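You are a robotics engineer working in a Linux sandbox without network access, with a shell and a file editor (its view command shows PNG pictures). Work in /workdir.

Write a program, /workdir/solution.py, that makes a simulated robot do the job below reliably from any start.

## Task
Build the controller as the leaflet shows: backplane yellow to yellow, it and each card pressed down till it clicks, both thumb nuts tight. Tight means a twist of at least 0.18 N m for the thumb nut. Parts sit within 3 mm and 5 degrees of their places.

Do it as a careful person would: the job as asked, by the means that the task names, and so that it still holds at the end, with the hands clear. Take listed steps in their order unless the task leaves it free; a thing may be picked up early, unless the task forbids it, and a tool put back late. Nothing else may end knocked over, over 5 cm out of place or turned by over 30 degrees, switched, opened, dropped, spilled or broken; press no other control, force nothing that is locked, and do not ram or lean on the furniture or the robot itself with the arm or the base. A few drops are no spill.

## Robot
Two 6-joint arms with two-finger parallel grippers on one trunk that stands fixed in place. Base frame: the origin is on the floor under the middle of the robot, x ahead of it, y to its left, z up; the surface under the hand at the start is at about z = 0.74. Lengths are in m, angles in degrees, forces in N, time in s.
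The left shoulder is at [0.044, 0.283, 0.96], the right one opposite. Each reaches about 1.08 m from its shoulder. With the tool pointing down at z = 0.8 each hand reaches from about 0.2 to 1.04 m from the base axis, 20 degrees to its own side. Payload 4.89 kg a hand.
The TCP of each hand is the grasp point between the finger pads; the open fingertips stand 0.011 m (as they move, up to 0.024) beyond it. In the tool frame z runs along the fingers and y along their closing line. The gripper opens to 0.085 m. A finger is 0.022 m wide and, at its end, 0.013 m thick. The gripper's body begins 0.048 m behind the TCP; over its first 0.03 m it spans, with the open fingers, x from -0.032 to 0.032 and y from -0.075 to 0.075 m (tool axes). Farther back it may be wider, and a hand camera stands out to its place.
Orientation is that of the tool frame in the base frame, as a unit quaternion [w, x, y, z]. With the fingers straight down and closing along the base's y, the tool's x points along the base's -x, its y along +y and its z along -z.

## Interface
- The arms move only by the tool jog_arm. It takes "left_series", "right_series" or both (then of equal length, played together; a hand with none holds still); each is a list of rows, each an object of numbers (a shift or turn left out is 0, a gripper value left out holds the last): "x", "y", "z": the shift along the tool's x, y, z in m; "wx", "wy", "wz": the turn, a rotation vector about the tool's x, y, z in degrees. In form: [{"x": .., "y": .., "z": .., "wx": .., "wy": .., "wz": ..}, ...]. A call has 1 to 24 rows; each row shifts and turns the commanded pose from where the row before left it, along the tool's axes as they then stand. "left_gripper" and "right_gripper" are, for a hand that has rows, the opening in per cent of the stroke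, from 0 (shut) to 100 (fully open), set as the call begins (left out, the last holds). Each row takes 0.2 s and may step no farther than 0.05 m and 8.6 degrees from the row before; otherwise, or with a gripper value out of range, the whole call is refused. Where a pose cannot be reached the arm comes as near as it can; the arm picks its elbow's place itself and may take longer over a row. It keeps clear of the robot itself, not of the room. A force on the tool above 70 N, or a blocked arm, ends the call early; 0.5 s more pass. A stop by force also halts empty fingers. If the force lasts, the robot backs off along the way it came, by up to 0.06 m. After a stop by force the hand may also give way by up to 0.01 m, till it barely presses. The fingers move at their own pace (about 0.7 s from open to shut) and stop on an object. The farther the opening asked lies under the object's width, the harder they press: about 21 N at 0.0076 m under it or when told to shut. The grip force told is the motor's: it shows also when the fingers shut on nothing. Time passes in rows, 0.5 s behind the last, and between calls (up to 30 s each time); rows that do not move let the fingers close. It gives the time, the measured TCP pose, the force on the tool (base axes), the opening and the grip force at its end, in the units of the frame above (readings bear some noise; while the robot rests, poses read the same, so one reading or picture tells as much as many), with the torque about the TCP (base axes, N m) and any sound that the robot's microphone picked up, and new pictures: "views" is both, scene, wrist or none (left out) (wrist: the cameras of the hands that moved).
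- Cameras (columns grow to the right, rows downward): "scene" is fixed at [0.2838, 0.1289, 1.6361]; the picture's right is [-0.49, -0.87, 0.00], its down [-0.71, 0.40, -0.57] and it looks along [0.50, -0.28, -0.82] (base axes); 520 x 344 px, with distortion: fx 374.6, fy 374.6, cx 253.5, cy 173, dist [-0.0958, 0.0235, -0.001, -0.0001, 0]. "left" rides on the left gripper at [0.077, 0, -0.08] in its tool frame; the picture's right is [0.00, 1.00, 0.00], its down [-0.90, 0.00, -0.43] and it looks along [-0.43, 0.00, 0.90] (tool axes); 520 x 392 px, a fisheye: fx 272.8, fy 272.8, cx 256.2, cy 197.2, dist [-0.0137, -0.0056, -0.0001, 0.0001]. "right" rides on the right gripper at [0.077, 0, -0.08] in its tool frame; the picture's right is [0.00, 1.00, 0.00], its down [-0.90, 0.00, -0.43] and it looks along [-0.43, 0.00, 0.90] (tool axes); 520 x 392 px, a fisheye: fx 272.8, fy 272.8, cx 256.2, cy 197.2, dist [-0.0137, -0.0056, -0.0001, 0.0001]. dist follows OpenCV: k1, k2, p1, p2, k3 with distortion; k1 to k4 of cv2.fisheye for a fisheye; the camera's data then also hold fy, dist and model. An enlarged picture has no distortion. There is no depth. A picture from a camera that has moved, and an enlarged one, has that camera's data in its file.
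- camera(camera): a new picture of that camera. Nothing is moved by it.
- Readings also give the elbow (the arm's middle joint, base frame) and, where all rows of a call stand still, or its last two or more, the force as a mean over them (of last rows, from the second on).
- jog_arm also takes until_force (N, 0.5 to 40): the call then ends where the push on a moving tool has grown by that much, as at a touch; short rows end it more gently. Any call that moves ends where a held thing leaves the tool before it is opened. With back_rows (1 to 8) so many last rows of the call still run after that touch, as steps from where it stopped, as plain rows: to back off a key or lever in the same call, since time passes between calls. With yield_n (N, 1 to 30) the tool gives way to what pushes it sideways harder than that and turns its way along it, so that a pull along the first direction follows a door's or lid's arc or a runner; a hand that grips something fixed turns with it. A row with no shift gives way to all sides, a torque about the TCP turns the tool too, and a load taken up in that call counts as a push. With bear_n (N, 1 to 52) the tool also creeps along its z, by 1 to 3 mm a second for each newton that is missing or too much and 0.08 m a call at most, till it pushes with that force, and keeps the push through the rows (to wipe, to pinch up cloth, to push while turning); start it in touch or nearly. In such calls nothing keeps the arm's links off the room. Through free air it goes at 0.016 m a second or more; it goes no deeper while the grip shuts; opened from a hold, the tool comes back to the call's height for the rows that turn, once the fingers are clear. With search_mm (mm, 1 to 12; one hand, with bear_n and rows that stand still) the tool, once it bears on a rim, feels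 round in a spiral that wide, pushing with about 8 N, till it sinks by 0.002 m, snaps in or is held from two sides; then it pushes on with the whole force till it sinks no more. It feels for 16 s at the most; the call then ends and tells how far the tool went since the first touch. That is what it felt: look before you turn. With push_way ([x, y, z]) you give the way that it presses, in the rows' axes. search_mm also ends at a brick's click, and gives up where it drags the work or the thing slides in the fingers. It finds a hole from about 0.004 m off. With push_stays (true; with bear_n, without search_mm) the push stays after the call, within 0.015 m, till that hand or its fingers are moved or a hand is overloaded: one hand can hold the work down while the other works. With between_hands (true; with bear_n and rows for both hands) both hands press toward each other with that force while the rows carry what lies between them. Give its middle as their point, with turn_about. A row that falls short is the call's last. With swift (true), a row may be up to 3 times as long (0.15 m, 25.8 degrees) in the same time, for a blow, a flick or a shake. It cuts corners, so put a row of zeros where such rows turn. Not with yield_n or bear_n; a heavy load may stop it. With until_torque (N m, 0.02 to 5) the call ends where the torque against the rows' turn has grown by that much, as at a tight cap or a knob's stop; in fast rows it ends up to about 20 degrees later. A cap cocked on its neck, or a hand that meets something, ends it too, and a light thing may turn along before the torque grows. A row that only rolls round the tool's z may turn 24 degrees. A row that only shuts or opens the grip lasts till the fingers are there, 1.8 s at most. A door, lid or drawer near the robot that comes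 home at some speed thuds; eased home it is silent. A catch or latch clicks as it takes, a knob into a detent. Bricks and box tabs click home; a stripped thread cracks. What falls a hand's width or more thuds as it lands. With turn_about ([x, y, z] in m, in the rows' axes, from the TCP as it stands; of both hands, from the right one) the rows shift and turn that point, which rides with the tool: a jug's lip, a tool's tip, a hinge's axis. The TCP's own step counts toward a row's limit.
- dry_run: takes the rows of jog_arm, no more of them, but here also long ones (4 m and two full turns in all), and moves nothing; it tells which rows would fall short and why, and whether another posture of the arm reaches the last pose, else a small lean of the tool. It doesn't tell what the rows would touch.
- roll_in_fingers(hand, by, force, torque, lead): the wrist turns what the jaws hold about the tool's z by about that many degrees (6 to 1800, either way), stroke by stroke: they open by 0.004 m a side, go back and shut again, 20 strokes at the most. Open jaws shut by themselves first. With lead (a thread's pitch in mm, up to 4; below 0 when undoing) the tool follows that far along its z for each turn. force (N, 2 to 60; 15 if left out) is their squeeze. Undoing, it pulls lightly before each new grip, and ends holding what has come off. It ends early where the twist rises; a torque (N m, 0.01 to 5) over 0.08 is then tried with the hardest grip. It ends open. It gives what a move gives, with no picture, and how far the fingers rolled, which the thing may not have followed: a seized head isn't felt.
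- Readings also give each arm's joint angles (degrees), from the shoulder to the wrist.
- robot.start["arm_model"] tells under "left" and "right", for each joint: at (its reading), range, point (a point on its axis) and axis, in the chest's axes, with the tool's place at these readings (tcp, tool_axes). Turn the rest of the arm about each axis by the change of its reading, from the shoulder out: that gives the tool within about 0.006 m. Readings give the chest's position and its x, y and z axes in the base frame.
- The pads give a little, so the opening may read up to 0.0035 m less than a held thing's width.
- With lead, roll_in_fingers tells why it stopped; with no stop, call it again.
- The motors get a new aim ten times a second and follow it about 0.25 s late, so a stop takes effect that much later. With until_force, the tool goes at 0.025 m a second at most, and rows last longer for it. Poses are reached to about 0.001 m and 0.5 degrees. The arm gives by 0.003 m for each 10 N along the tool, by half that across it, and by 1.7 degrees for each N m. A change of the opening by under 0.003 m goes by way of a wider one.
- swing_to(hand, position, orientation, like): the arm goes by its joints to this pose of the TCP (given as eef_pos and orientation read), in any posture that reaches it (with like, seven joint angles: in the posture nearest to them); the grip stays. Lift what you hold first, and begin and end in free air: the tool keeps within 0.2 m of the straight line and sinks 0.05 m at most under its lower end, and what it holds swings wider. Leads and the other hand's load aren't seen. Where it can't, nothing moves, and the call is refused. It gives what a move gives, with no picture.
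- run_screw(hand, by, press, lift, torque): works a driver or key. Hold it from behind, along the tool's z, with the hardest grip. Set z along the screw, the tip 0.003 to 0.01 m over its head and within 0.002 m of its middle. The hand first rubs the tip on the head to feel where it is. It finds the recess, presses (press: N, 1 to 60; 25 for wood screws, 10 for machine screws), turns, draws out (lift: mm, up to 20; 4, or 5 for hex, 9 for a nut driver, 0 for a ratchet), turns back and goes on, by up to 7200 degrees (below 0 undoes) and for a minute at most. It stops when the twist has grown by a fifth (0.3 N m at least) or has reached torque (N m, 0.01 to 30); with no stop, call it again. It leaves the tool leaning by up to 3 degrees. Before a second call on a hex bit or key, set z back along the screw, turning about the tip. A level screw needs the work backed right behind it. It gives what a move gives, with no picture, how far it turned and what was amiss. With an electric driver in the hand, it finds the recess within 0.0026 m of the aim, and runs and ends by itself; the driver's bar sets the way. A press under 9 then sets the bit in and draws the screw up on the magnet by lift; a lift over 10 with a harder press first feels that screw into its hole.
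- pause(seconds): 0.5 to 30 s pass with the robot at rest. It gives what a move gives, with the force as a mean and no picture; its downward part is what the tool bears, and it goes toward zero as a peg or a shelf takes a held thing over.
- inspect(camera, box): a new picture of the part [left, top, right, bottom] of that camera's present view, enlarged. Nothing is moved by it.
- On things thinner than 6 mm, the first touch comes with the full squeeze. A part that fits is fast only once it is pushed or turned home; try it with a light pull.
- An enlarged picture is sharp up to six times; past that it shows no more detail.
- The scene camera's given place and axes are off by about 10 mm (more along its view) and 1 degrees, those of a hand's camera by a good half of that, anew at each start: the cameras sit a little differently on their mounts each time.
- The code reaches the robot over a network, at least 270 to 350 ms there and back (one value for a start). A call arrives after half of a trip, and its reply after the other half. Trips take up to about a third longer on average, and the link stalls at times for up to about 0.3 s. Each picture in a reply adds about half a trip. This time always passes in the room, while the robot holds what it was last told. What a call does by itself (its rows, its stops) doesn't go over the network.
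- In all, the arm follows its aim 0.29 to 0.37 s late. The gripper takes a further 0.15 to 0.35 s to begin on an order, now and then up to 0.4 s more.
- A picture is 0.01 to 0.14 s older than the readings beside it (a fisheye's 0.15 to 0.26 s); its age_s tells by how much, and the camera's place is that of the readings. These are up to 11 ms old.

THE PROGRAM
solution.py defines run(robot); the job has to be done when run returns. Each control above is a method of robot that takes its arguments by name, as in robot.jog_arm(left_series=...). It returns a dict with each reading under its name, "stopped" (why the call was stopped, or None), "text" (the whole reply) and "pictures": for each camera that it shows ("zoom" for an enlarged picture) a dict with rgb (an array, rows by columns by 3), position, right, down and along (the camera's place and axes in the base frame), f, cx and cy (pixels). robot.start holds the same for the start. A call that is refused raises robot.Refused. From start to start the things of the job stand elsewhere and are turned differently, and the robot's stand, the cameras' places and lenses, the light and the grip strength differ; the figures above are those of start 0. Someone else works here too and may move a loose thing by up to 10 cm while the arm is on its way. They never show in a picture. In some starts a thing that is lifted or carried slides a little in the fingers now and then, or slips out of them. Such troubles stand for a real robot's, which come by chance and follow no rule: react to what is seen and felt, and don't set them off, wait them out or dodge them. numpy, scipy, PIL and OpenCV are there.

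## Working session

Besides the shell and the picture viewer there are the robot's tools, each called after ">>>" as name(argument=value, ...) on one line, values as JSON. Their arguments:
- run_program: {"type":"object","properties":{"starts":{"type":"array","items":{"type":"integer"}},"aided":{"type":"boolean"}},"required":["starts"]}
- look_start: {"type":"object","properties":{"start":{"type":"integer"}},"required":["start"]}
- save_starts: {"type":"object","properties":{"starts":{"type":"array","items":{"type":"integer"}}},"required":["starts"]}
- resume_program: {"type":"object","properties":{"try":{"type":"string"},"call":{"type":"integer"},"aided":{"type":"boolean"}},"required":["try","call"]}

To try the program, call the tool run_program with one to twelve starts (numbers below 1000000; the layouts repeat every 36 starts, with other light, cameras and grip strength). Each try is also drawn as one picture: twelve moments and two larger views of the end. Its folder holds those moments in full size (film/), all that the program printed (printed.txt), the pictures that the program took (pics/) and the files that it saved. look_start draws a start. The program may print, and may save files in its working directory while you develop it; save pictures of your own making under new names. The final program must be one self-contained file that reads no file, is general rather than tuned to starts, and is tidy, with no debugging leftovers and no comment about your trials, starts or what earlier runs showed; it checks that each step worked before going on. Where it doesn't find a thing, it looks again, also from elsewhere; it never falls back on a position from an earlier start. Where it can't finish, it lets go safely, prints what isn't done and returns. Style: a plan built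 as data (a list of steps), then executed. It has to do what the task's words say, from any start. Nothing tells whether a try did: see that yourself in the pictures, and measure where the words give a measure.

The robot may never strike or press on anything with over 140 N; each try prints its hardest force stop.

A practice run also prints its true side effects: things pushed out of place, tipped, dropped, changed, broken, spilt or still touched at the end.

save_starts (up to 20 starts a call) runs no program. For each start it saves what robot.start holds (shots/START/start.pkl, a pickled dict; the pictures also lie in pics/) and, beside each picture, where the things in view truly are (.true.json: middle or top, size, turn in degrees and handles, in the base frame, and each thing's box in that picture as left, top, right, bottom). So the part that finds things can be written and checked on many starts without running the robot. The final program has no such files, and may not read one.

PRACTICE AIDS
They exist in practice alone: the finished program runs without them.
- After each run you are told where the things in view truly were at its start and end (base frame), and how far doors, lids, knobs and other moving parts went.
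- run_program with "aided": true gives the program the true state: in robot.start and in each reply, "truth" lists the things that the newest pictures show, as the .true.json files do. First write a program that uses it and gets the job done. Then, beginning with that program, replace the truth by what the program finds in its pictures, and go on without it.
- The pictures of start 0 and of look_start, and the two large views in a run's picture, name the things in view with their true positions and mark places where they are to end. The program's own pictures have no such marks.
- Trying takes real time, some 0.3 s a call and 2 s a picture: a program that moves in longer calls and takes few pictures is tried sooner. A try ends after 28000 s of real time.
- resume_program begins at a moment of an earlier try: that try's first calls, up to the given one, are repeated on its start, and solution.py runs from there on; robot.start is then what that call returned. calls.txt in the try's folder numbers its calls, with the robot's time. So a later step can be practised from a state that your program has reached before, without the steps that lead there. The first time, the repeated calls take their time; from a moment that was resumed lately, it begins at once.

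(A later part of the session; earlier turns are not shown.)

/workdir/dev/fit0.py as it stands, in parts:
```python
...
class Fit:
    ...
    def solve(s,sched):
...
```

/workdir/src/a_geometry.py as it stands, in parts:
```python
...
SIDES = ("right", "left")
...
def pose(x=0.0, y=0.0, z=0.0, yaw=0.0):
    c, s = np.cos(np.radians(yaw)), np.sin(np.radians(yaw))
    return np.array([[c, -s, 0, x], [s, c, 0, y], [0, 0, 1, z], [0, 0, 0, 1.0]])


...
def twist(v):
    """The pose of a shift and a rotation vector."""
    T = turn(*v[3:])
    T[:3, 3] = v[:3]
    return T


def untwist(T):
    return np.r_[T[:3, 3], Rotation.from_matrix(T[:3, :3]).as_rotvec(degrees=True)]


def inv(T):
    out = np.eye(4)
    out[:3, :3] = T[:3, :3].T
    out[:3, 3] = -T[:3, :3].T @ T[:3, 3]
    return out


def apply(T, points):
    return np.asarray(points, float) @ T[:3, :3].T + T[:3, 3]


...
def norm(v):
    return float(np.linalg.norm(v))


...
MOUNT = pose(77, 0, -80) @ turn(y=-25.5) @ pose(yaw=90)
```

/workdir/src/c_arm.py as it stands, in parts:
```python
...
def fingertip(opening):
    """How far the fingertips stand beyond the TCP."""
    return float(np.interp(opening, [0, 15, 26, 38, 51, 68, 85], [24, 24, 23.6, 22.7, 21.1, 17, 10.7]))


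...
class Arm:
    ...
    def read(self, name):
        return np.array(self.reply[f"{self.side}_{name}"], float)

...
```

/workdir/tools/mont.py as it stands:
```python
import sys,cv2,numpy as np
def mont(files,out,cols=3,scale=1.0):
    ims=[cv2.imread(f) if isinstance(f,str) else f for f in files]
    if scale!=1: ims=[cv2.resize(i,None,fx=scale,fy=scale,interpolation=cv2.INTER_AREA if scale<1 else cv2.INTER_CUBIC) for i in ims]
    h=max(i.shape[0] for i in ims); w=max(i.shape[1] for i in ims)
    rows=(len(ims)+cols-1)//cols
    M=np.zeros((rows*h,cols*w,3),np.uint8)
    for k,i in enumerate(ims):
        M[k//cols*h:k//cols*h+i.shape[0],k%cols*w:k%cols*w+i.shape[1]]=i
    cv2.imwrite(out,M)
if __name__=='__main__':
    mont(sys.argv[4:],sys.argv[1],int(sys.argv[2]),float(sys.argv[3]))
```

View /workdir/v/a.png

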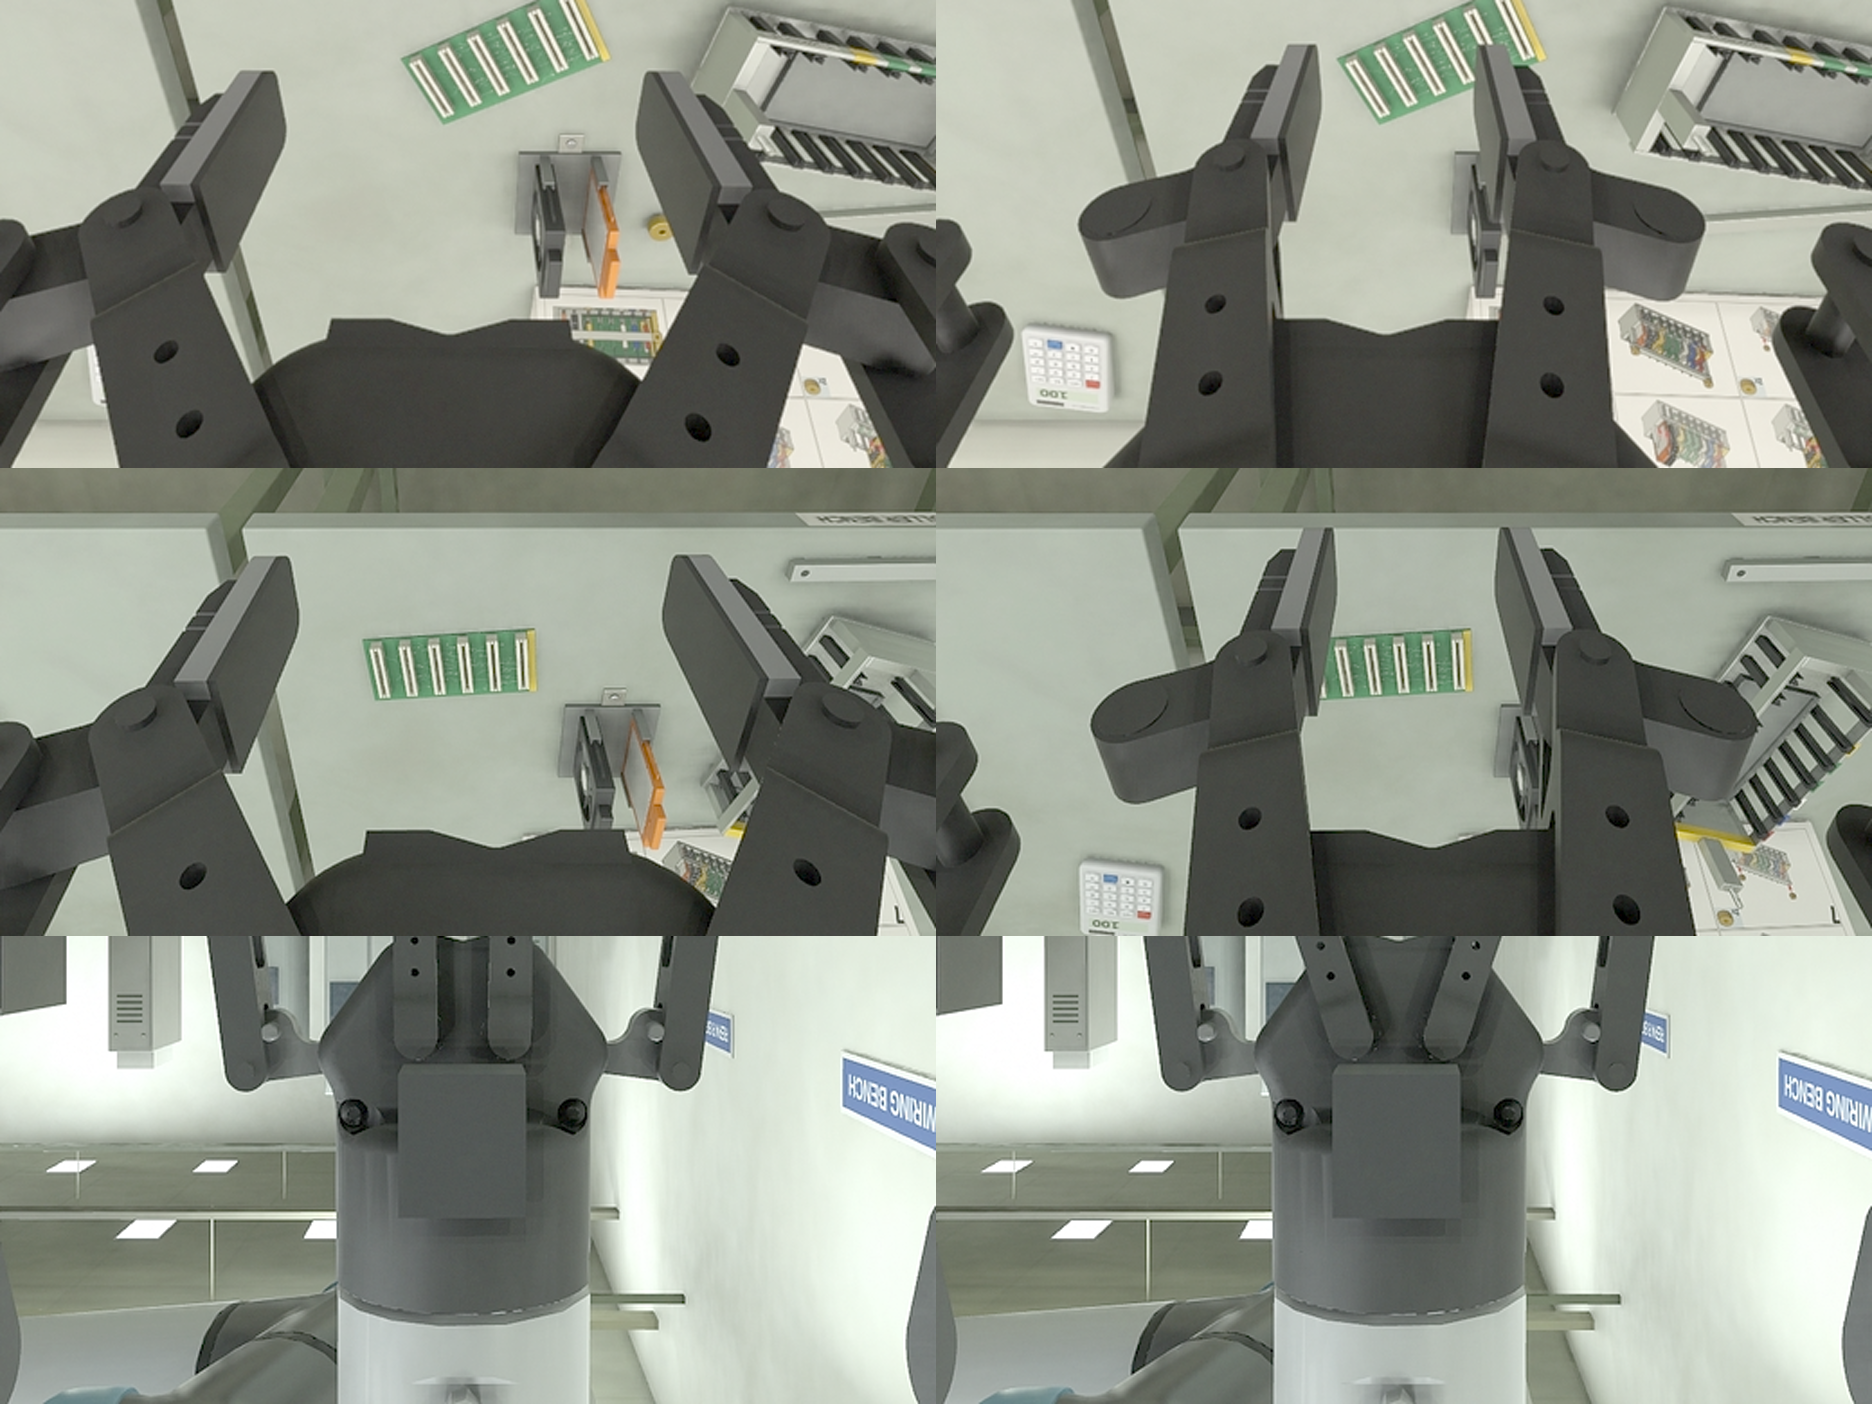

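```bash
cd /workdir && cat > src/d_fitting.py <<'EOF'


# ---------------------------------------------------------------- fitting shapes to pictures

class View:
    """A picture of a hand camera, with the pose that the tool had."""

    def __init__(self, arm, picture):
        self.arm, self.tool, self.opening = arm, arm.T.copy(), arm.width
        self.f, self.centre = picture["f"], np.array([picture["cx"], picture["cy"]])
        self.lens = picture.get("dist") if picture.get("model") == "fisheye" else None
        self.rgb = cv2.GaussianBlur(picture["rgb"].astype(np.float32), (0, 0), 0.7)
        self.tones = 16 * np.sqrt(self.rgb + 4)

    @property
    def camera(self):
        return self.tool @ self.arm.mount

    def frame_of(self, thing):
        """The thing's pose in the camera's frame."""
        return inv(self.arm.mount) @ thing.pose if thing.holder is self.arm else inv(self.camera) @ thing.place

    def project(self, points):
        flat = points[..., :2] / np.maximum(points[..., 2:], 1e-3)
        if self.lens is not None:
            radius = np.maximum(np.linalg.norm(flat, axis=-1, keepdims=True), 1e-9)
            angle = np.arctan(radius)
            flat = flat / radius * angle * np.polyval(np.r_[self.lens[::-1], 1], angle ** 2)
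        return flat * self.f + self.centre

    def within(self, pixels, margin=3):
        inside = ((pixels > margin) & (pixels < np.array(self.rgb.shape[1::-1]) - 1 - margin)).all(-1)
        return inside if self.lens is None else inside & (np.linalg.norm(pixels - self.centre, axis=-1) < 270)

    def clear(self, points, things):
        """Which of the points (camera frame) neither the things nor the hand hide."""
        seen = ~hidden(apply(self.arm.mount, points), self.arm.mount[:3, 3], hand_in_view(self.opening))
        for thing in things:
            back = inv(self.frame_of(thing))
            seen[seen] = ~hidden(apply(back, points[seen]), back[:3, 3], thing.shape.boxes)
        return seen


def sample(image, pixels):
    grid = np.ascontiguousarray(pixels, np.float32).reshape(len(pixels), -1, 2)
    return cv2.remap(image, grid, None, cv2.INTER_LINEAR, borderMode=cv2.BORDER_REPLICATE).reshape(
        pixels.shape[:-1] + image.shape[2:])


class Trace:
    """The pieces of a thing's edges that a view shows, and the picture's edges beside each."""

    def __init__(self, view, thing, things, reach):
        self.view, self.thing, self.frame = view, thing, view.frame_of(thing)
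        ends = apply(self.frame, thing.shape.pieces)
        pixels = view.project(ends)
        run = pixels[:, 1] - pixels[:, 0]
        shown = view.within(pixels).all(1) & (np.linalg.norm(run, axis=1) > 2)
        shown[shown] = view.clear(ends[shown].reshape(-1, 3), things).reshape(-1, 2).all(1)
        self.count = int(shown.sum())
        if not self.count:
            return
        self.points, pixels, run = ends[shown].mean(1), pixels[shown], run[shown]
        normal = run[:, ::-1] * [-1, 1] / np.linalg.norm(run, axis=1, keepdims=True)
        middle = view.project(self.points)
        self.slope = np.stack([((view.project(self.points + 0.01 * axis) - middle) * normal).sum(1) / 0.01
                               for axis in np.eye(3)], 1)
        beside = np.arange(-reach - 1.0, reach + 1.1, 0.5)
        strip = (middle[:, None, None] + run[:, None, None] * np.linspace(-0.5, 0.5, 7)[:, None, None]
                 + normal[:, None, None] * beside[:, None])
        profile = sample(view.tones, strip).mean(1)
        steep = np.linalg.norm(profile[:, 2:] - profile[:, :-2], axis=2)
        before, here, after = steep[:, :-2], steep[:, 1:-1], steep[:, 2:]
        self.strength = np.minimum(here / 14, 1) * ((here >= before) & (here > after) & (here > 2.5))
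        self.beside = beside[2:-2] + np.clip(0.25 * (before - after) / np.minimum(before - 2 * here + after, -1e-6),
                                             -0.25, 0.25)
        self.reach = reach

    def lever(self, frame):
        """Pixels that each piece moves for a twist of its thing in that frame (given in the camera's)."""
        slope = self.slope @ frame[:3, :3]
        return np.c_[slope, np.radians(np.cross(apply(inv(frame), self.points), slope))]

    def nearest(self):
        """How far beside each piece its edge lies, and how plain that is."""
        best = (np.sqrt(self.strength) * np.exp(-2 * (self.beside / self.reach) ** 2)).argmax(1)
        rows = np.arange(self.count)
        return self.beside[rows, best], self.strength[rows, best]

    def votes(self, twists):
        """How many pieces meet an edge after each of these twists of the thing."""
        echo = cv2.GaussianBlur(self.strength.astype(np.float32), (0, 0), 2.5, sigmaY=0.01)
        echo = np.pad(echo - echo.mean(1, keepdims=True), ((0, 0), (1, 1)))
        shifts = (twists @ self.lever(self.frame).T).astype(np.float32)
        columns = np.clip(np.rint(2 * shifts + echo.shape[1] // 2), 0, echo.shape[1] - 1).astype(np.int16)
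        return echo[np.arange(self.count), columns].sum(1)


def traces_of(views, wanted, things, reach):
    traces = [Trace(view, thing, things, reach) for view in views for thing in wanted]
    return [trace for trace in traces if trace.count]


def sweep(view, thing, things, spans):
    """Moves the thing to where most of its edges meet the picture's, within spans of its own axes."""
    spans = np.array(spans, float)
    probe = Trace(view, thing, things, 1)
    if not probe.count:
        return
    pixels = np.abs(probe.lever(probe.frame)) * spans
    steps = np.minimum(np.ceil(np.percentile(pixels, 75, axis=0) / 1.5), 15).astype(int)
    twists = np.array(list(itertools.product(*(np.arange(-n, n + 1) / max(n, 1) for n in steps))))
    trace = Trace(view, thing, things, int(min(np.percentile(pixels.sum(1), 90), 70)) + 3)
    votes = trace.votes(twists * spans)
    thing.pose = thing.pose @ twist(spans * twists[(votes - 0.03 * votes.max() * (twists ** 2).sum(1)).argmax()])


def fit(views, wanted, things, reaches=(5, 4, 3, 2, 2), mount_doubt=None):
    """Moves the wanted things, each within its doubt, till their edges lie on those of the views.

    With mount_doubt the camera's mount and the views' poses are fitted too.
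    """
    doubts = [doubt for doubt in wanted.values()]
    if mount_doubt is not None:
        doubts += [VIEW_DOUBT] * len(views) + [mount_doubt]
    prior = np.diag(np.maximum(np.concatenate(doubts), 1e-4) ** -2.0)
    moved = np.zeros(len(prior))
    for reach in reaches:
        traces = traces_of(views, wanted, things, reach)
        if not traces:
            return
        blocks = []
        for trace in traces:
            block = np.zeros((trace.count, len(doubts), 6))
            block[:, list(wanted).index(trace.thing)] = trace.lever(trace.frame)
            if mount_doubt is not None:
                block[:, -1] = -trace.lever(np.eye(4))
                if not trace.thing.holder:
                    block[:, len(wanted) + views.index(trace.view)] = -trace.lever(inv(trace.view.arm.mount))
            blocks.append(block.reshape(trace.count, -1))
        J = np.concatenate(blocks)
        gaps, trust = np.concatenate([trace.nearest() for trace in traces], axis=1)
        step = np.zeros(len(prior))
        for _ in range(6):
            weighted = J.T * trust / (1 + ((gaps - J @ step) / (0.22 * reach)) ** 2)
            step = np.linalg.solve(weighted @ J + prior, weighted @ gaps - prior @ moved)
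        moved += step
        twists = [twist(v) for v in step.reshape(-1, 6)]
        for thing, change in zip(wanted, twists):
            thing.pose = thing.pose @ change
        if mount_doubt is not None:
            for view, change in zip(views, twists[len(wanted):]):
                view.tool = view.tool @ change
            views[0].arm.mount = views[0].arm.mount @ twists[-1]


def support(view, thing, things):
    """The share of the thing's edges in view that lie on edges of the picture, and their number."""
    trace = Trace(view, thing, things, 3)
    if not trace.count:
        return 0.0, 0
    gaps, trust = trace.nearest()
    return float(np.mean((np.abs(gaps) < 1.2) * np.minimum(2 * trust, 1))), trace.count
EOF
cat > src/b_shapes.py <<'EOF'


# ---------------------------------------------------------------- shapes

def box(x, y, z):
    """A box from three ranges; a single number stands for a range to both sides."""
    return np.array([np.sort([-r, r] if np.isscalar(r) else r) for r in (x, y, z)], float).T


def mirrored(axis, *boxes):
    flip = np.where(np.arange(3) == "xy".index(axis), -1, 1)
    return [*boxes, *(np.sort(b * flip, axis=0) for b in boxes)]


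def shifted(boxes, xs):
    return [b + [x, 0, 0] for x in xs for b in boxes]


def ring(x, z, radius, count=12):
    angles = np.linspace(0, 2 * np.pi, count + 1)
    points = np.c_[x + radius * np.cos(angles), radius * np.sin(angles), np.full(count + 1, z)]
    return list(zip(points, points[1:]))


def corners(b):
    return np.array(list(itertools.product(*b.T)))


def outline(boxes):
    return [(c[i], c[i | bit]) for c in map(corners, boxes) for i in range(8) for bit in (1, 2, 4) if not i & bit]


def dotted(lines, spacing):
    """The lines cut into short pieces."""
    pieces = []
    for a, b in np.array(lines, float):
        count = max(1, round(norm(b - a) / spacing))
        pieces += [a + np.outer([k + 0.12, k + 0.88], b - a) / count for k in range(count)]
    return np.array(pieces)


def hidden(points, eye, boxes):
    """Which of the points the boxes hide from the eye."""
    rays = (eye - points)[:, None]
    rays = np.where(np.abs(rays) < 1e-9, 1e-9, rays)
    low, high = (boxes[:, 0] + 0.15 - points[:, None]) / rays, (boxes[:, 1] - 0.15 - points[:, None]) / rays
    enter, leave = np.minimum(low, high).max(2), np.maximum(low, high).min(2)
    return ((enter < leave) & (leave > 0) & (enter < 1)).any(1)


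class Shape:
    """Solid boxes, and the pieces of edge by which they are recognised."""

    def __init__(self, boxes, lines=None, spacing=8.0):
        self.boxes = np.array(boxes)
        self.pieces = dotted(outline(boxes) if lines is None else lines, spacing)


@dataclass(eq=False)
class Thing:
    """A thing in the room. Its pose is given in the base frame or, while it is held, in the tool's."""
    name: str
    shape: Shape
    pose: np.ndarray = None
    holder: object = None

    @property
    def place(self):
        return self.holder.T @ self.pose if self.holder else self.pose


def hand_in_view(opening):
    """Boxes that cover what the fingers and the palm hide from the hand's own camera."""
    inner, tip = opening / 2 - 0.5, fingertip(opening)
    return np.array(mirrored("y", box(12, (inner, inner + 8), (-20, tip + 1)),
                             box(12, (inner + 7, inner + 15), (-20, tip - 4)),
                             box(19, (inner - 0.2 * opening, inner + 45), (-80, tip - 38))) + [box(36, 45, (-80, -50))])


VIEW_DOUBT = (0.5, 0.5, 0.5, 0.12, 0.12, 0.12)
EOF
cat > dev/cal1.py <<'EOF'
"""multi-start calibration of dims with the production fitter pieces"""
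import pickle,sys,glob
for f in sorted(glob.glob('/workdir/src/[a-d]*.py')): exec(open(f).read())
np.set_printoptions(suppress=True,precision=2,linewidth=170)
class FakeArm:
    def __init__(s,side): s.side=side;s.mount=MOUNT.copy()
def load(run):
    L=pickle.load(open(f'/workdir/runs/{run}/log.pkl','rb'));arms={s:FakeArm(s) for s in SIDES};V=[]
    for l in L:
        if l['kind']!='pic':continue
        a=arms[l['side']];p=l['pic'];T=l['T'].copy()
        Rp=Rotation.from_matrix(np.c_[p['right'],p['down'],p['along']]@MOUNT[:3,:3].T)
        T[:3,:3]=Rotation.concatenate([Rp,Rp,Rotation.from_matrix(T[:3,:3])]).mean().as_matrix()
        a.T=T;a.width=l['width'];v=View(a,p);v.tag=l['tag'];v.raw=p['rgb'];v.T0=T.copy();V.append(v)
    return L[0].get('truth'),arms,V
def tpose(t,bottom=None):
    c=np.array(t['centre'])*1000;return pose(c[0],c[1],bottom if bottom else t['foot_top_z'][0]*1000,t['yaw'])
def draw(view,shown,things,scale=1,gamma=1):
    im=cv2.resize(view.raw[:,:,::-1],None,fx=scale,fy=scale,interpolation=cv2.INTER_CUBIC).copy()
    if gamma!=1: im=(255*(im/255.)**gamma).astype('uint8')
    for t in shown:
        P=apply(view.frame_of(t),t.shape.pieces);P=(P[:,:1]+(P[:,1:]-P[:,:1])*np.linspace(0,1,5)[:,None]).reshape(-1,3)
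        P=P[view.clear(P,things)]
        for u in (view.project(P)+.5)*scale-.5:
            if 0<=u[0]<im.shape[1]-1 and 0<=u[1]<im.shape[0]-1: im[int(u[1]+.5),int(u[0]+.5)]=(255,0,255)
    return im
sys.path.insert(0,'/workdir/tools')
from mont import mont
EOF
cat > /tmp/t1.py <<'EOF'
exec(open('/workdir/dev/cal1.py').read())
SL=[-98,-70,-42,-14,14,42]
CAGE=Shape([box(130,58,(2,8))]+mirrored('x',box((118.5,130),54.4,(8,58)),box((118.5,130),11,(58,102)))+mirrored('y',box(130,(54.4,58),(46,58)))+shifted(mirrored('y',box(4.8,(46.2,54.1),(8,60))),SL+[78,104]))
BP=Shape([box(84,41,(0,1.6))]+shifted([box(5.2,(-38.2,26.4),(1.6,11.6))],range(-70,71,28)))
CARD=Shape([box(.8,50,(8.5,73)),box(6,24,(70,87))])
RACK=Shape([box(102,56,(0,5))]+mirrored('y',box(11,(56,78),(0,2))))
import time
for st in (2,5,7,12):
    tr,arms,V=load(f'020_start{st}')
    cage=Thing('cage',CAGE,tpose(tr['card cage'][0]));bp=Thing('bp',BP,tpose(tr['backplane'][0]))
    cards=[Thing('c',CARD,tpose(t,745)) for n in tr if 'plug' in n for t in tr[n]]
    things=[cage,bp]+cards
    for side in SIDES:
        vs=[v for v in V if v.arm.side==side and v.tag in('bp','cage','rack')]
        t0=time.time()
        w={cage:(1,1,.05,.02,.02,.6)}
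        if side=='right':w[bp]=(1,1,.05,.02,.02,.6)
        else: w.update({c:(1,1,.1,.1,1,.5) for c in cards})
        fit(vs,w,things,(16,16,12,12,8,8,6,4,3,2,2,2),mount_doubt=(8,8,8,1,1,1))
        print(st,side,untwist(inv(MOUNT)@arms[side].mount),[round(support(v,t,things)[0],2) for v in vs for t in (cage,bp) if support(v,t,things)[1]>50],round(time.time()-t0,1))
    if st==5: mont([draw(v,things,things) for v in V if v.tag in('bp','cage','rack')],'/workdir/v/a.png',4)
EOF
python3 /tmp/t1.py
```

```text
2 right [-3.17  4.95 -6.94  0.43  0.24  0.25] [0.96, 0.98, 0.98, 0.95, 0.93] 1.7
2 left [ 1.4   1.1   8.57  0.03  0.48 -0.55] [0.74, 0.63] 2.5
5 right [ -0.38   2.98 -13.61  -0.74  -0.07   0.2 ] [0.91, 0.6, 0.63, 0.94, 0.87, 0.92] 1.6
5 left [-0.2  -0.68 -7.79  0.06 -0.51  0.56] [0.72, 0.73, 0.82, 0.9, 0.57] 2.9
7 right [ 0.35 -6.94  6.71 -1.6  -0.18  0.43] [0.92, 0.8, 0.61, 0.65, 0.81, 0.63] 1.6
7 left [ 1.13  0.55  6.04 -0.26 -0.2   0.06] [0.83, 0.89] 2.4
12 right [-1.71 -5.04  3.4  -0.64  0.21  0.65] [0.75, 0.99, 0.92, 0.96, 0.95, 0.93, 0.93, 0.93] 2.0
12 left [-4.7   4.55  1.73  0.39  0.21 -0.96] [0.78, 0.87, 0.6, 0.59] 2.7
```

View /workdir/v/a.png

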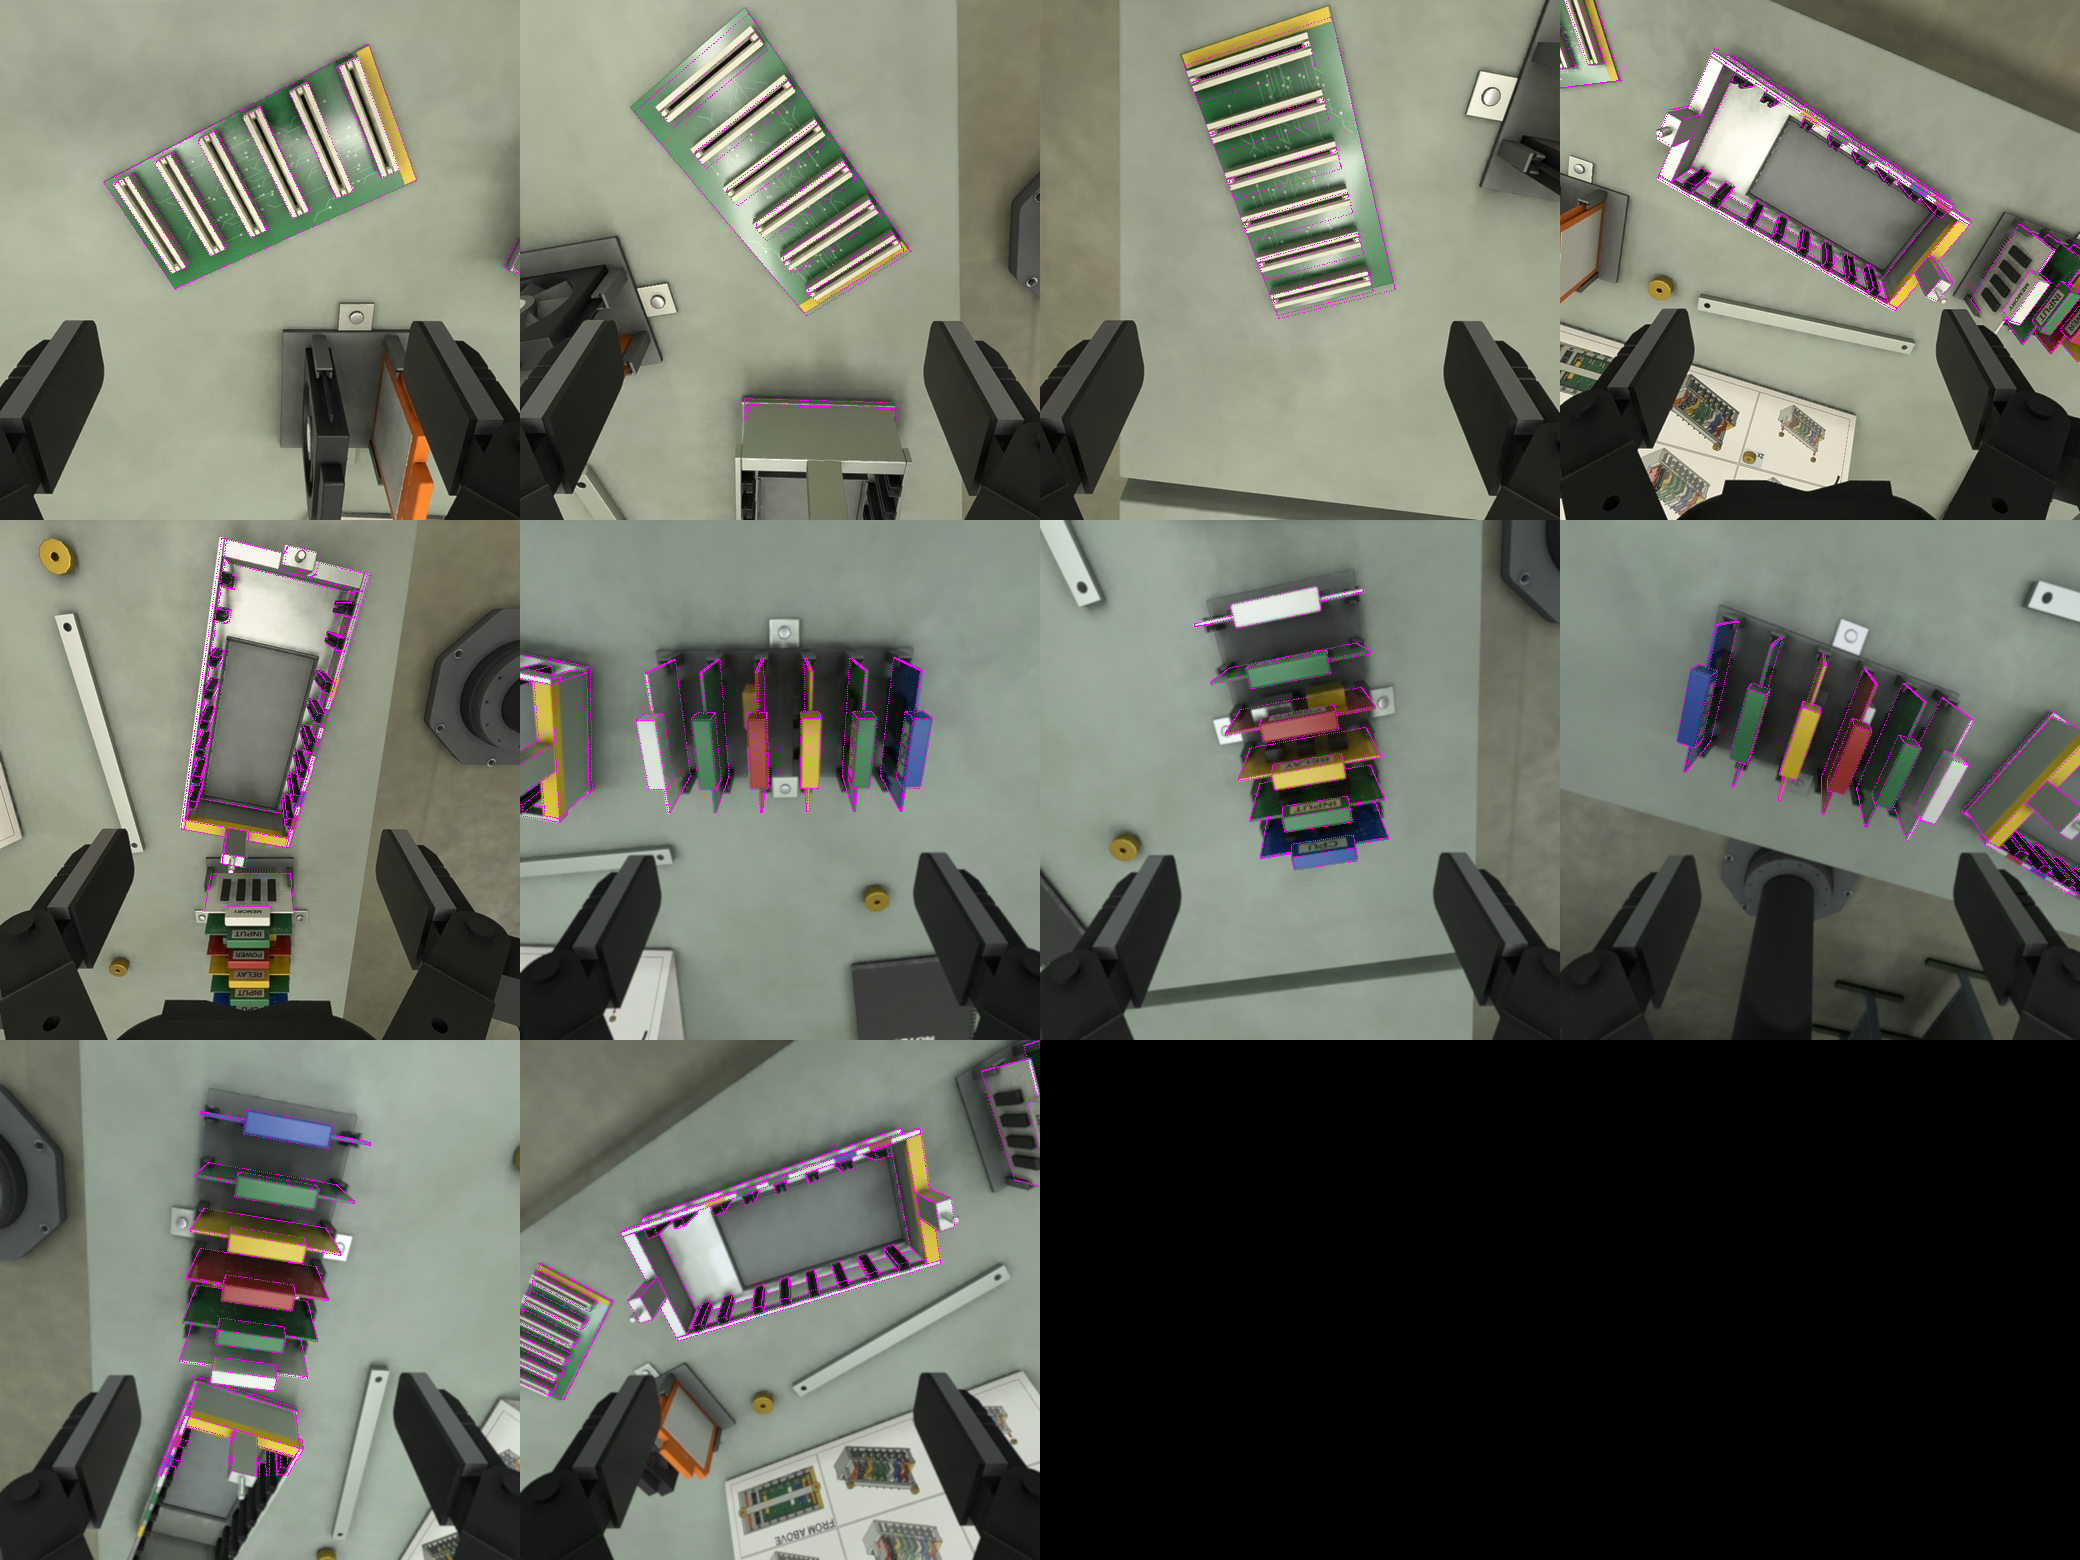

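```bash
cd /workdir && cat > /tmp/t2.py <<'EOF'
exec(open('/workdir/dev/cal1.py').read())
def fingers(d):
    i,t=d['yi'],d['tip']
    L=[]
    for s in (1,-1):
        L+=[((11,s*(i+d['y1']),d['zb']),(11,s*(i+d['y1']),t-4)),((11,s*(i+d['y0']),d['zb']),(11,s*(i+d['y0']),t-4)),
            ((-d['xf'],s*i,d['zb']+2),(-d['xf'],s*i,t-4)),((-7,s*i,t),(7,s*i,t)),((d['xt'],s*(i+1.5),t-.5),(d['xt'],s*(i+6.5),t-.5)),
            ((11,s*(i+1.5),d['zb']),(11,s*(i+6.5),d['zb'])),
            ((d['xp'],s*9,d['zp']),(d['xp'],s*19,d['zp']))]
    return Shape([box(.1,.1,.1)],L,4)
D=dict(yi=42.7,tip=10.7,y0=1,y1=7.5,zb=-26.8,xf=11,xt=9.5,xp=12,zp=-55)
hand_in_view=lambda o:np.array([box(.1,.1,.1)])
M={(2,'right'):[-3.17,4.95,-6.94,0.43,0.24,0.25],(2,'left'):[1.4,1.1,8.57,0.03,0.48,-0.55],(12,'right'):[-1.71,-5.04,3.4,-0.64,0.21,0.65],(5,'left'):[-0.2,-0.68,-7.79,0.06,-0.51,0.56]}
ims=[]
for (st,side),m in M.items():
    tr,arms,V=load(f'020_start{st}');a=arms[side];a.mount=MOUNT@twist(m)
    v=[v for v in V if v.arm is a and v.tag=='fing'][0]
    F=Thing('f',fingers(D),np.eye(4),a)
    ims.append(draw(v,[F],[],2,.55)[500:])
mont(ims,'/workdir/v/a.png',2)
EOF
python3 /tmp/t2.py
```

```text
(no output)
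```

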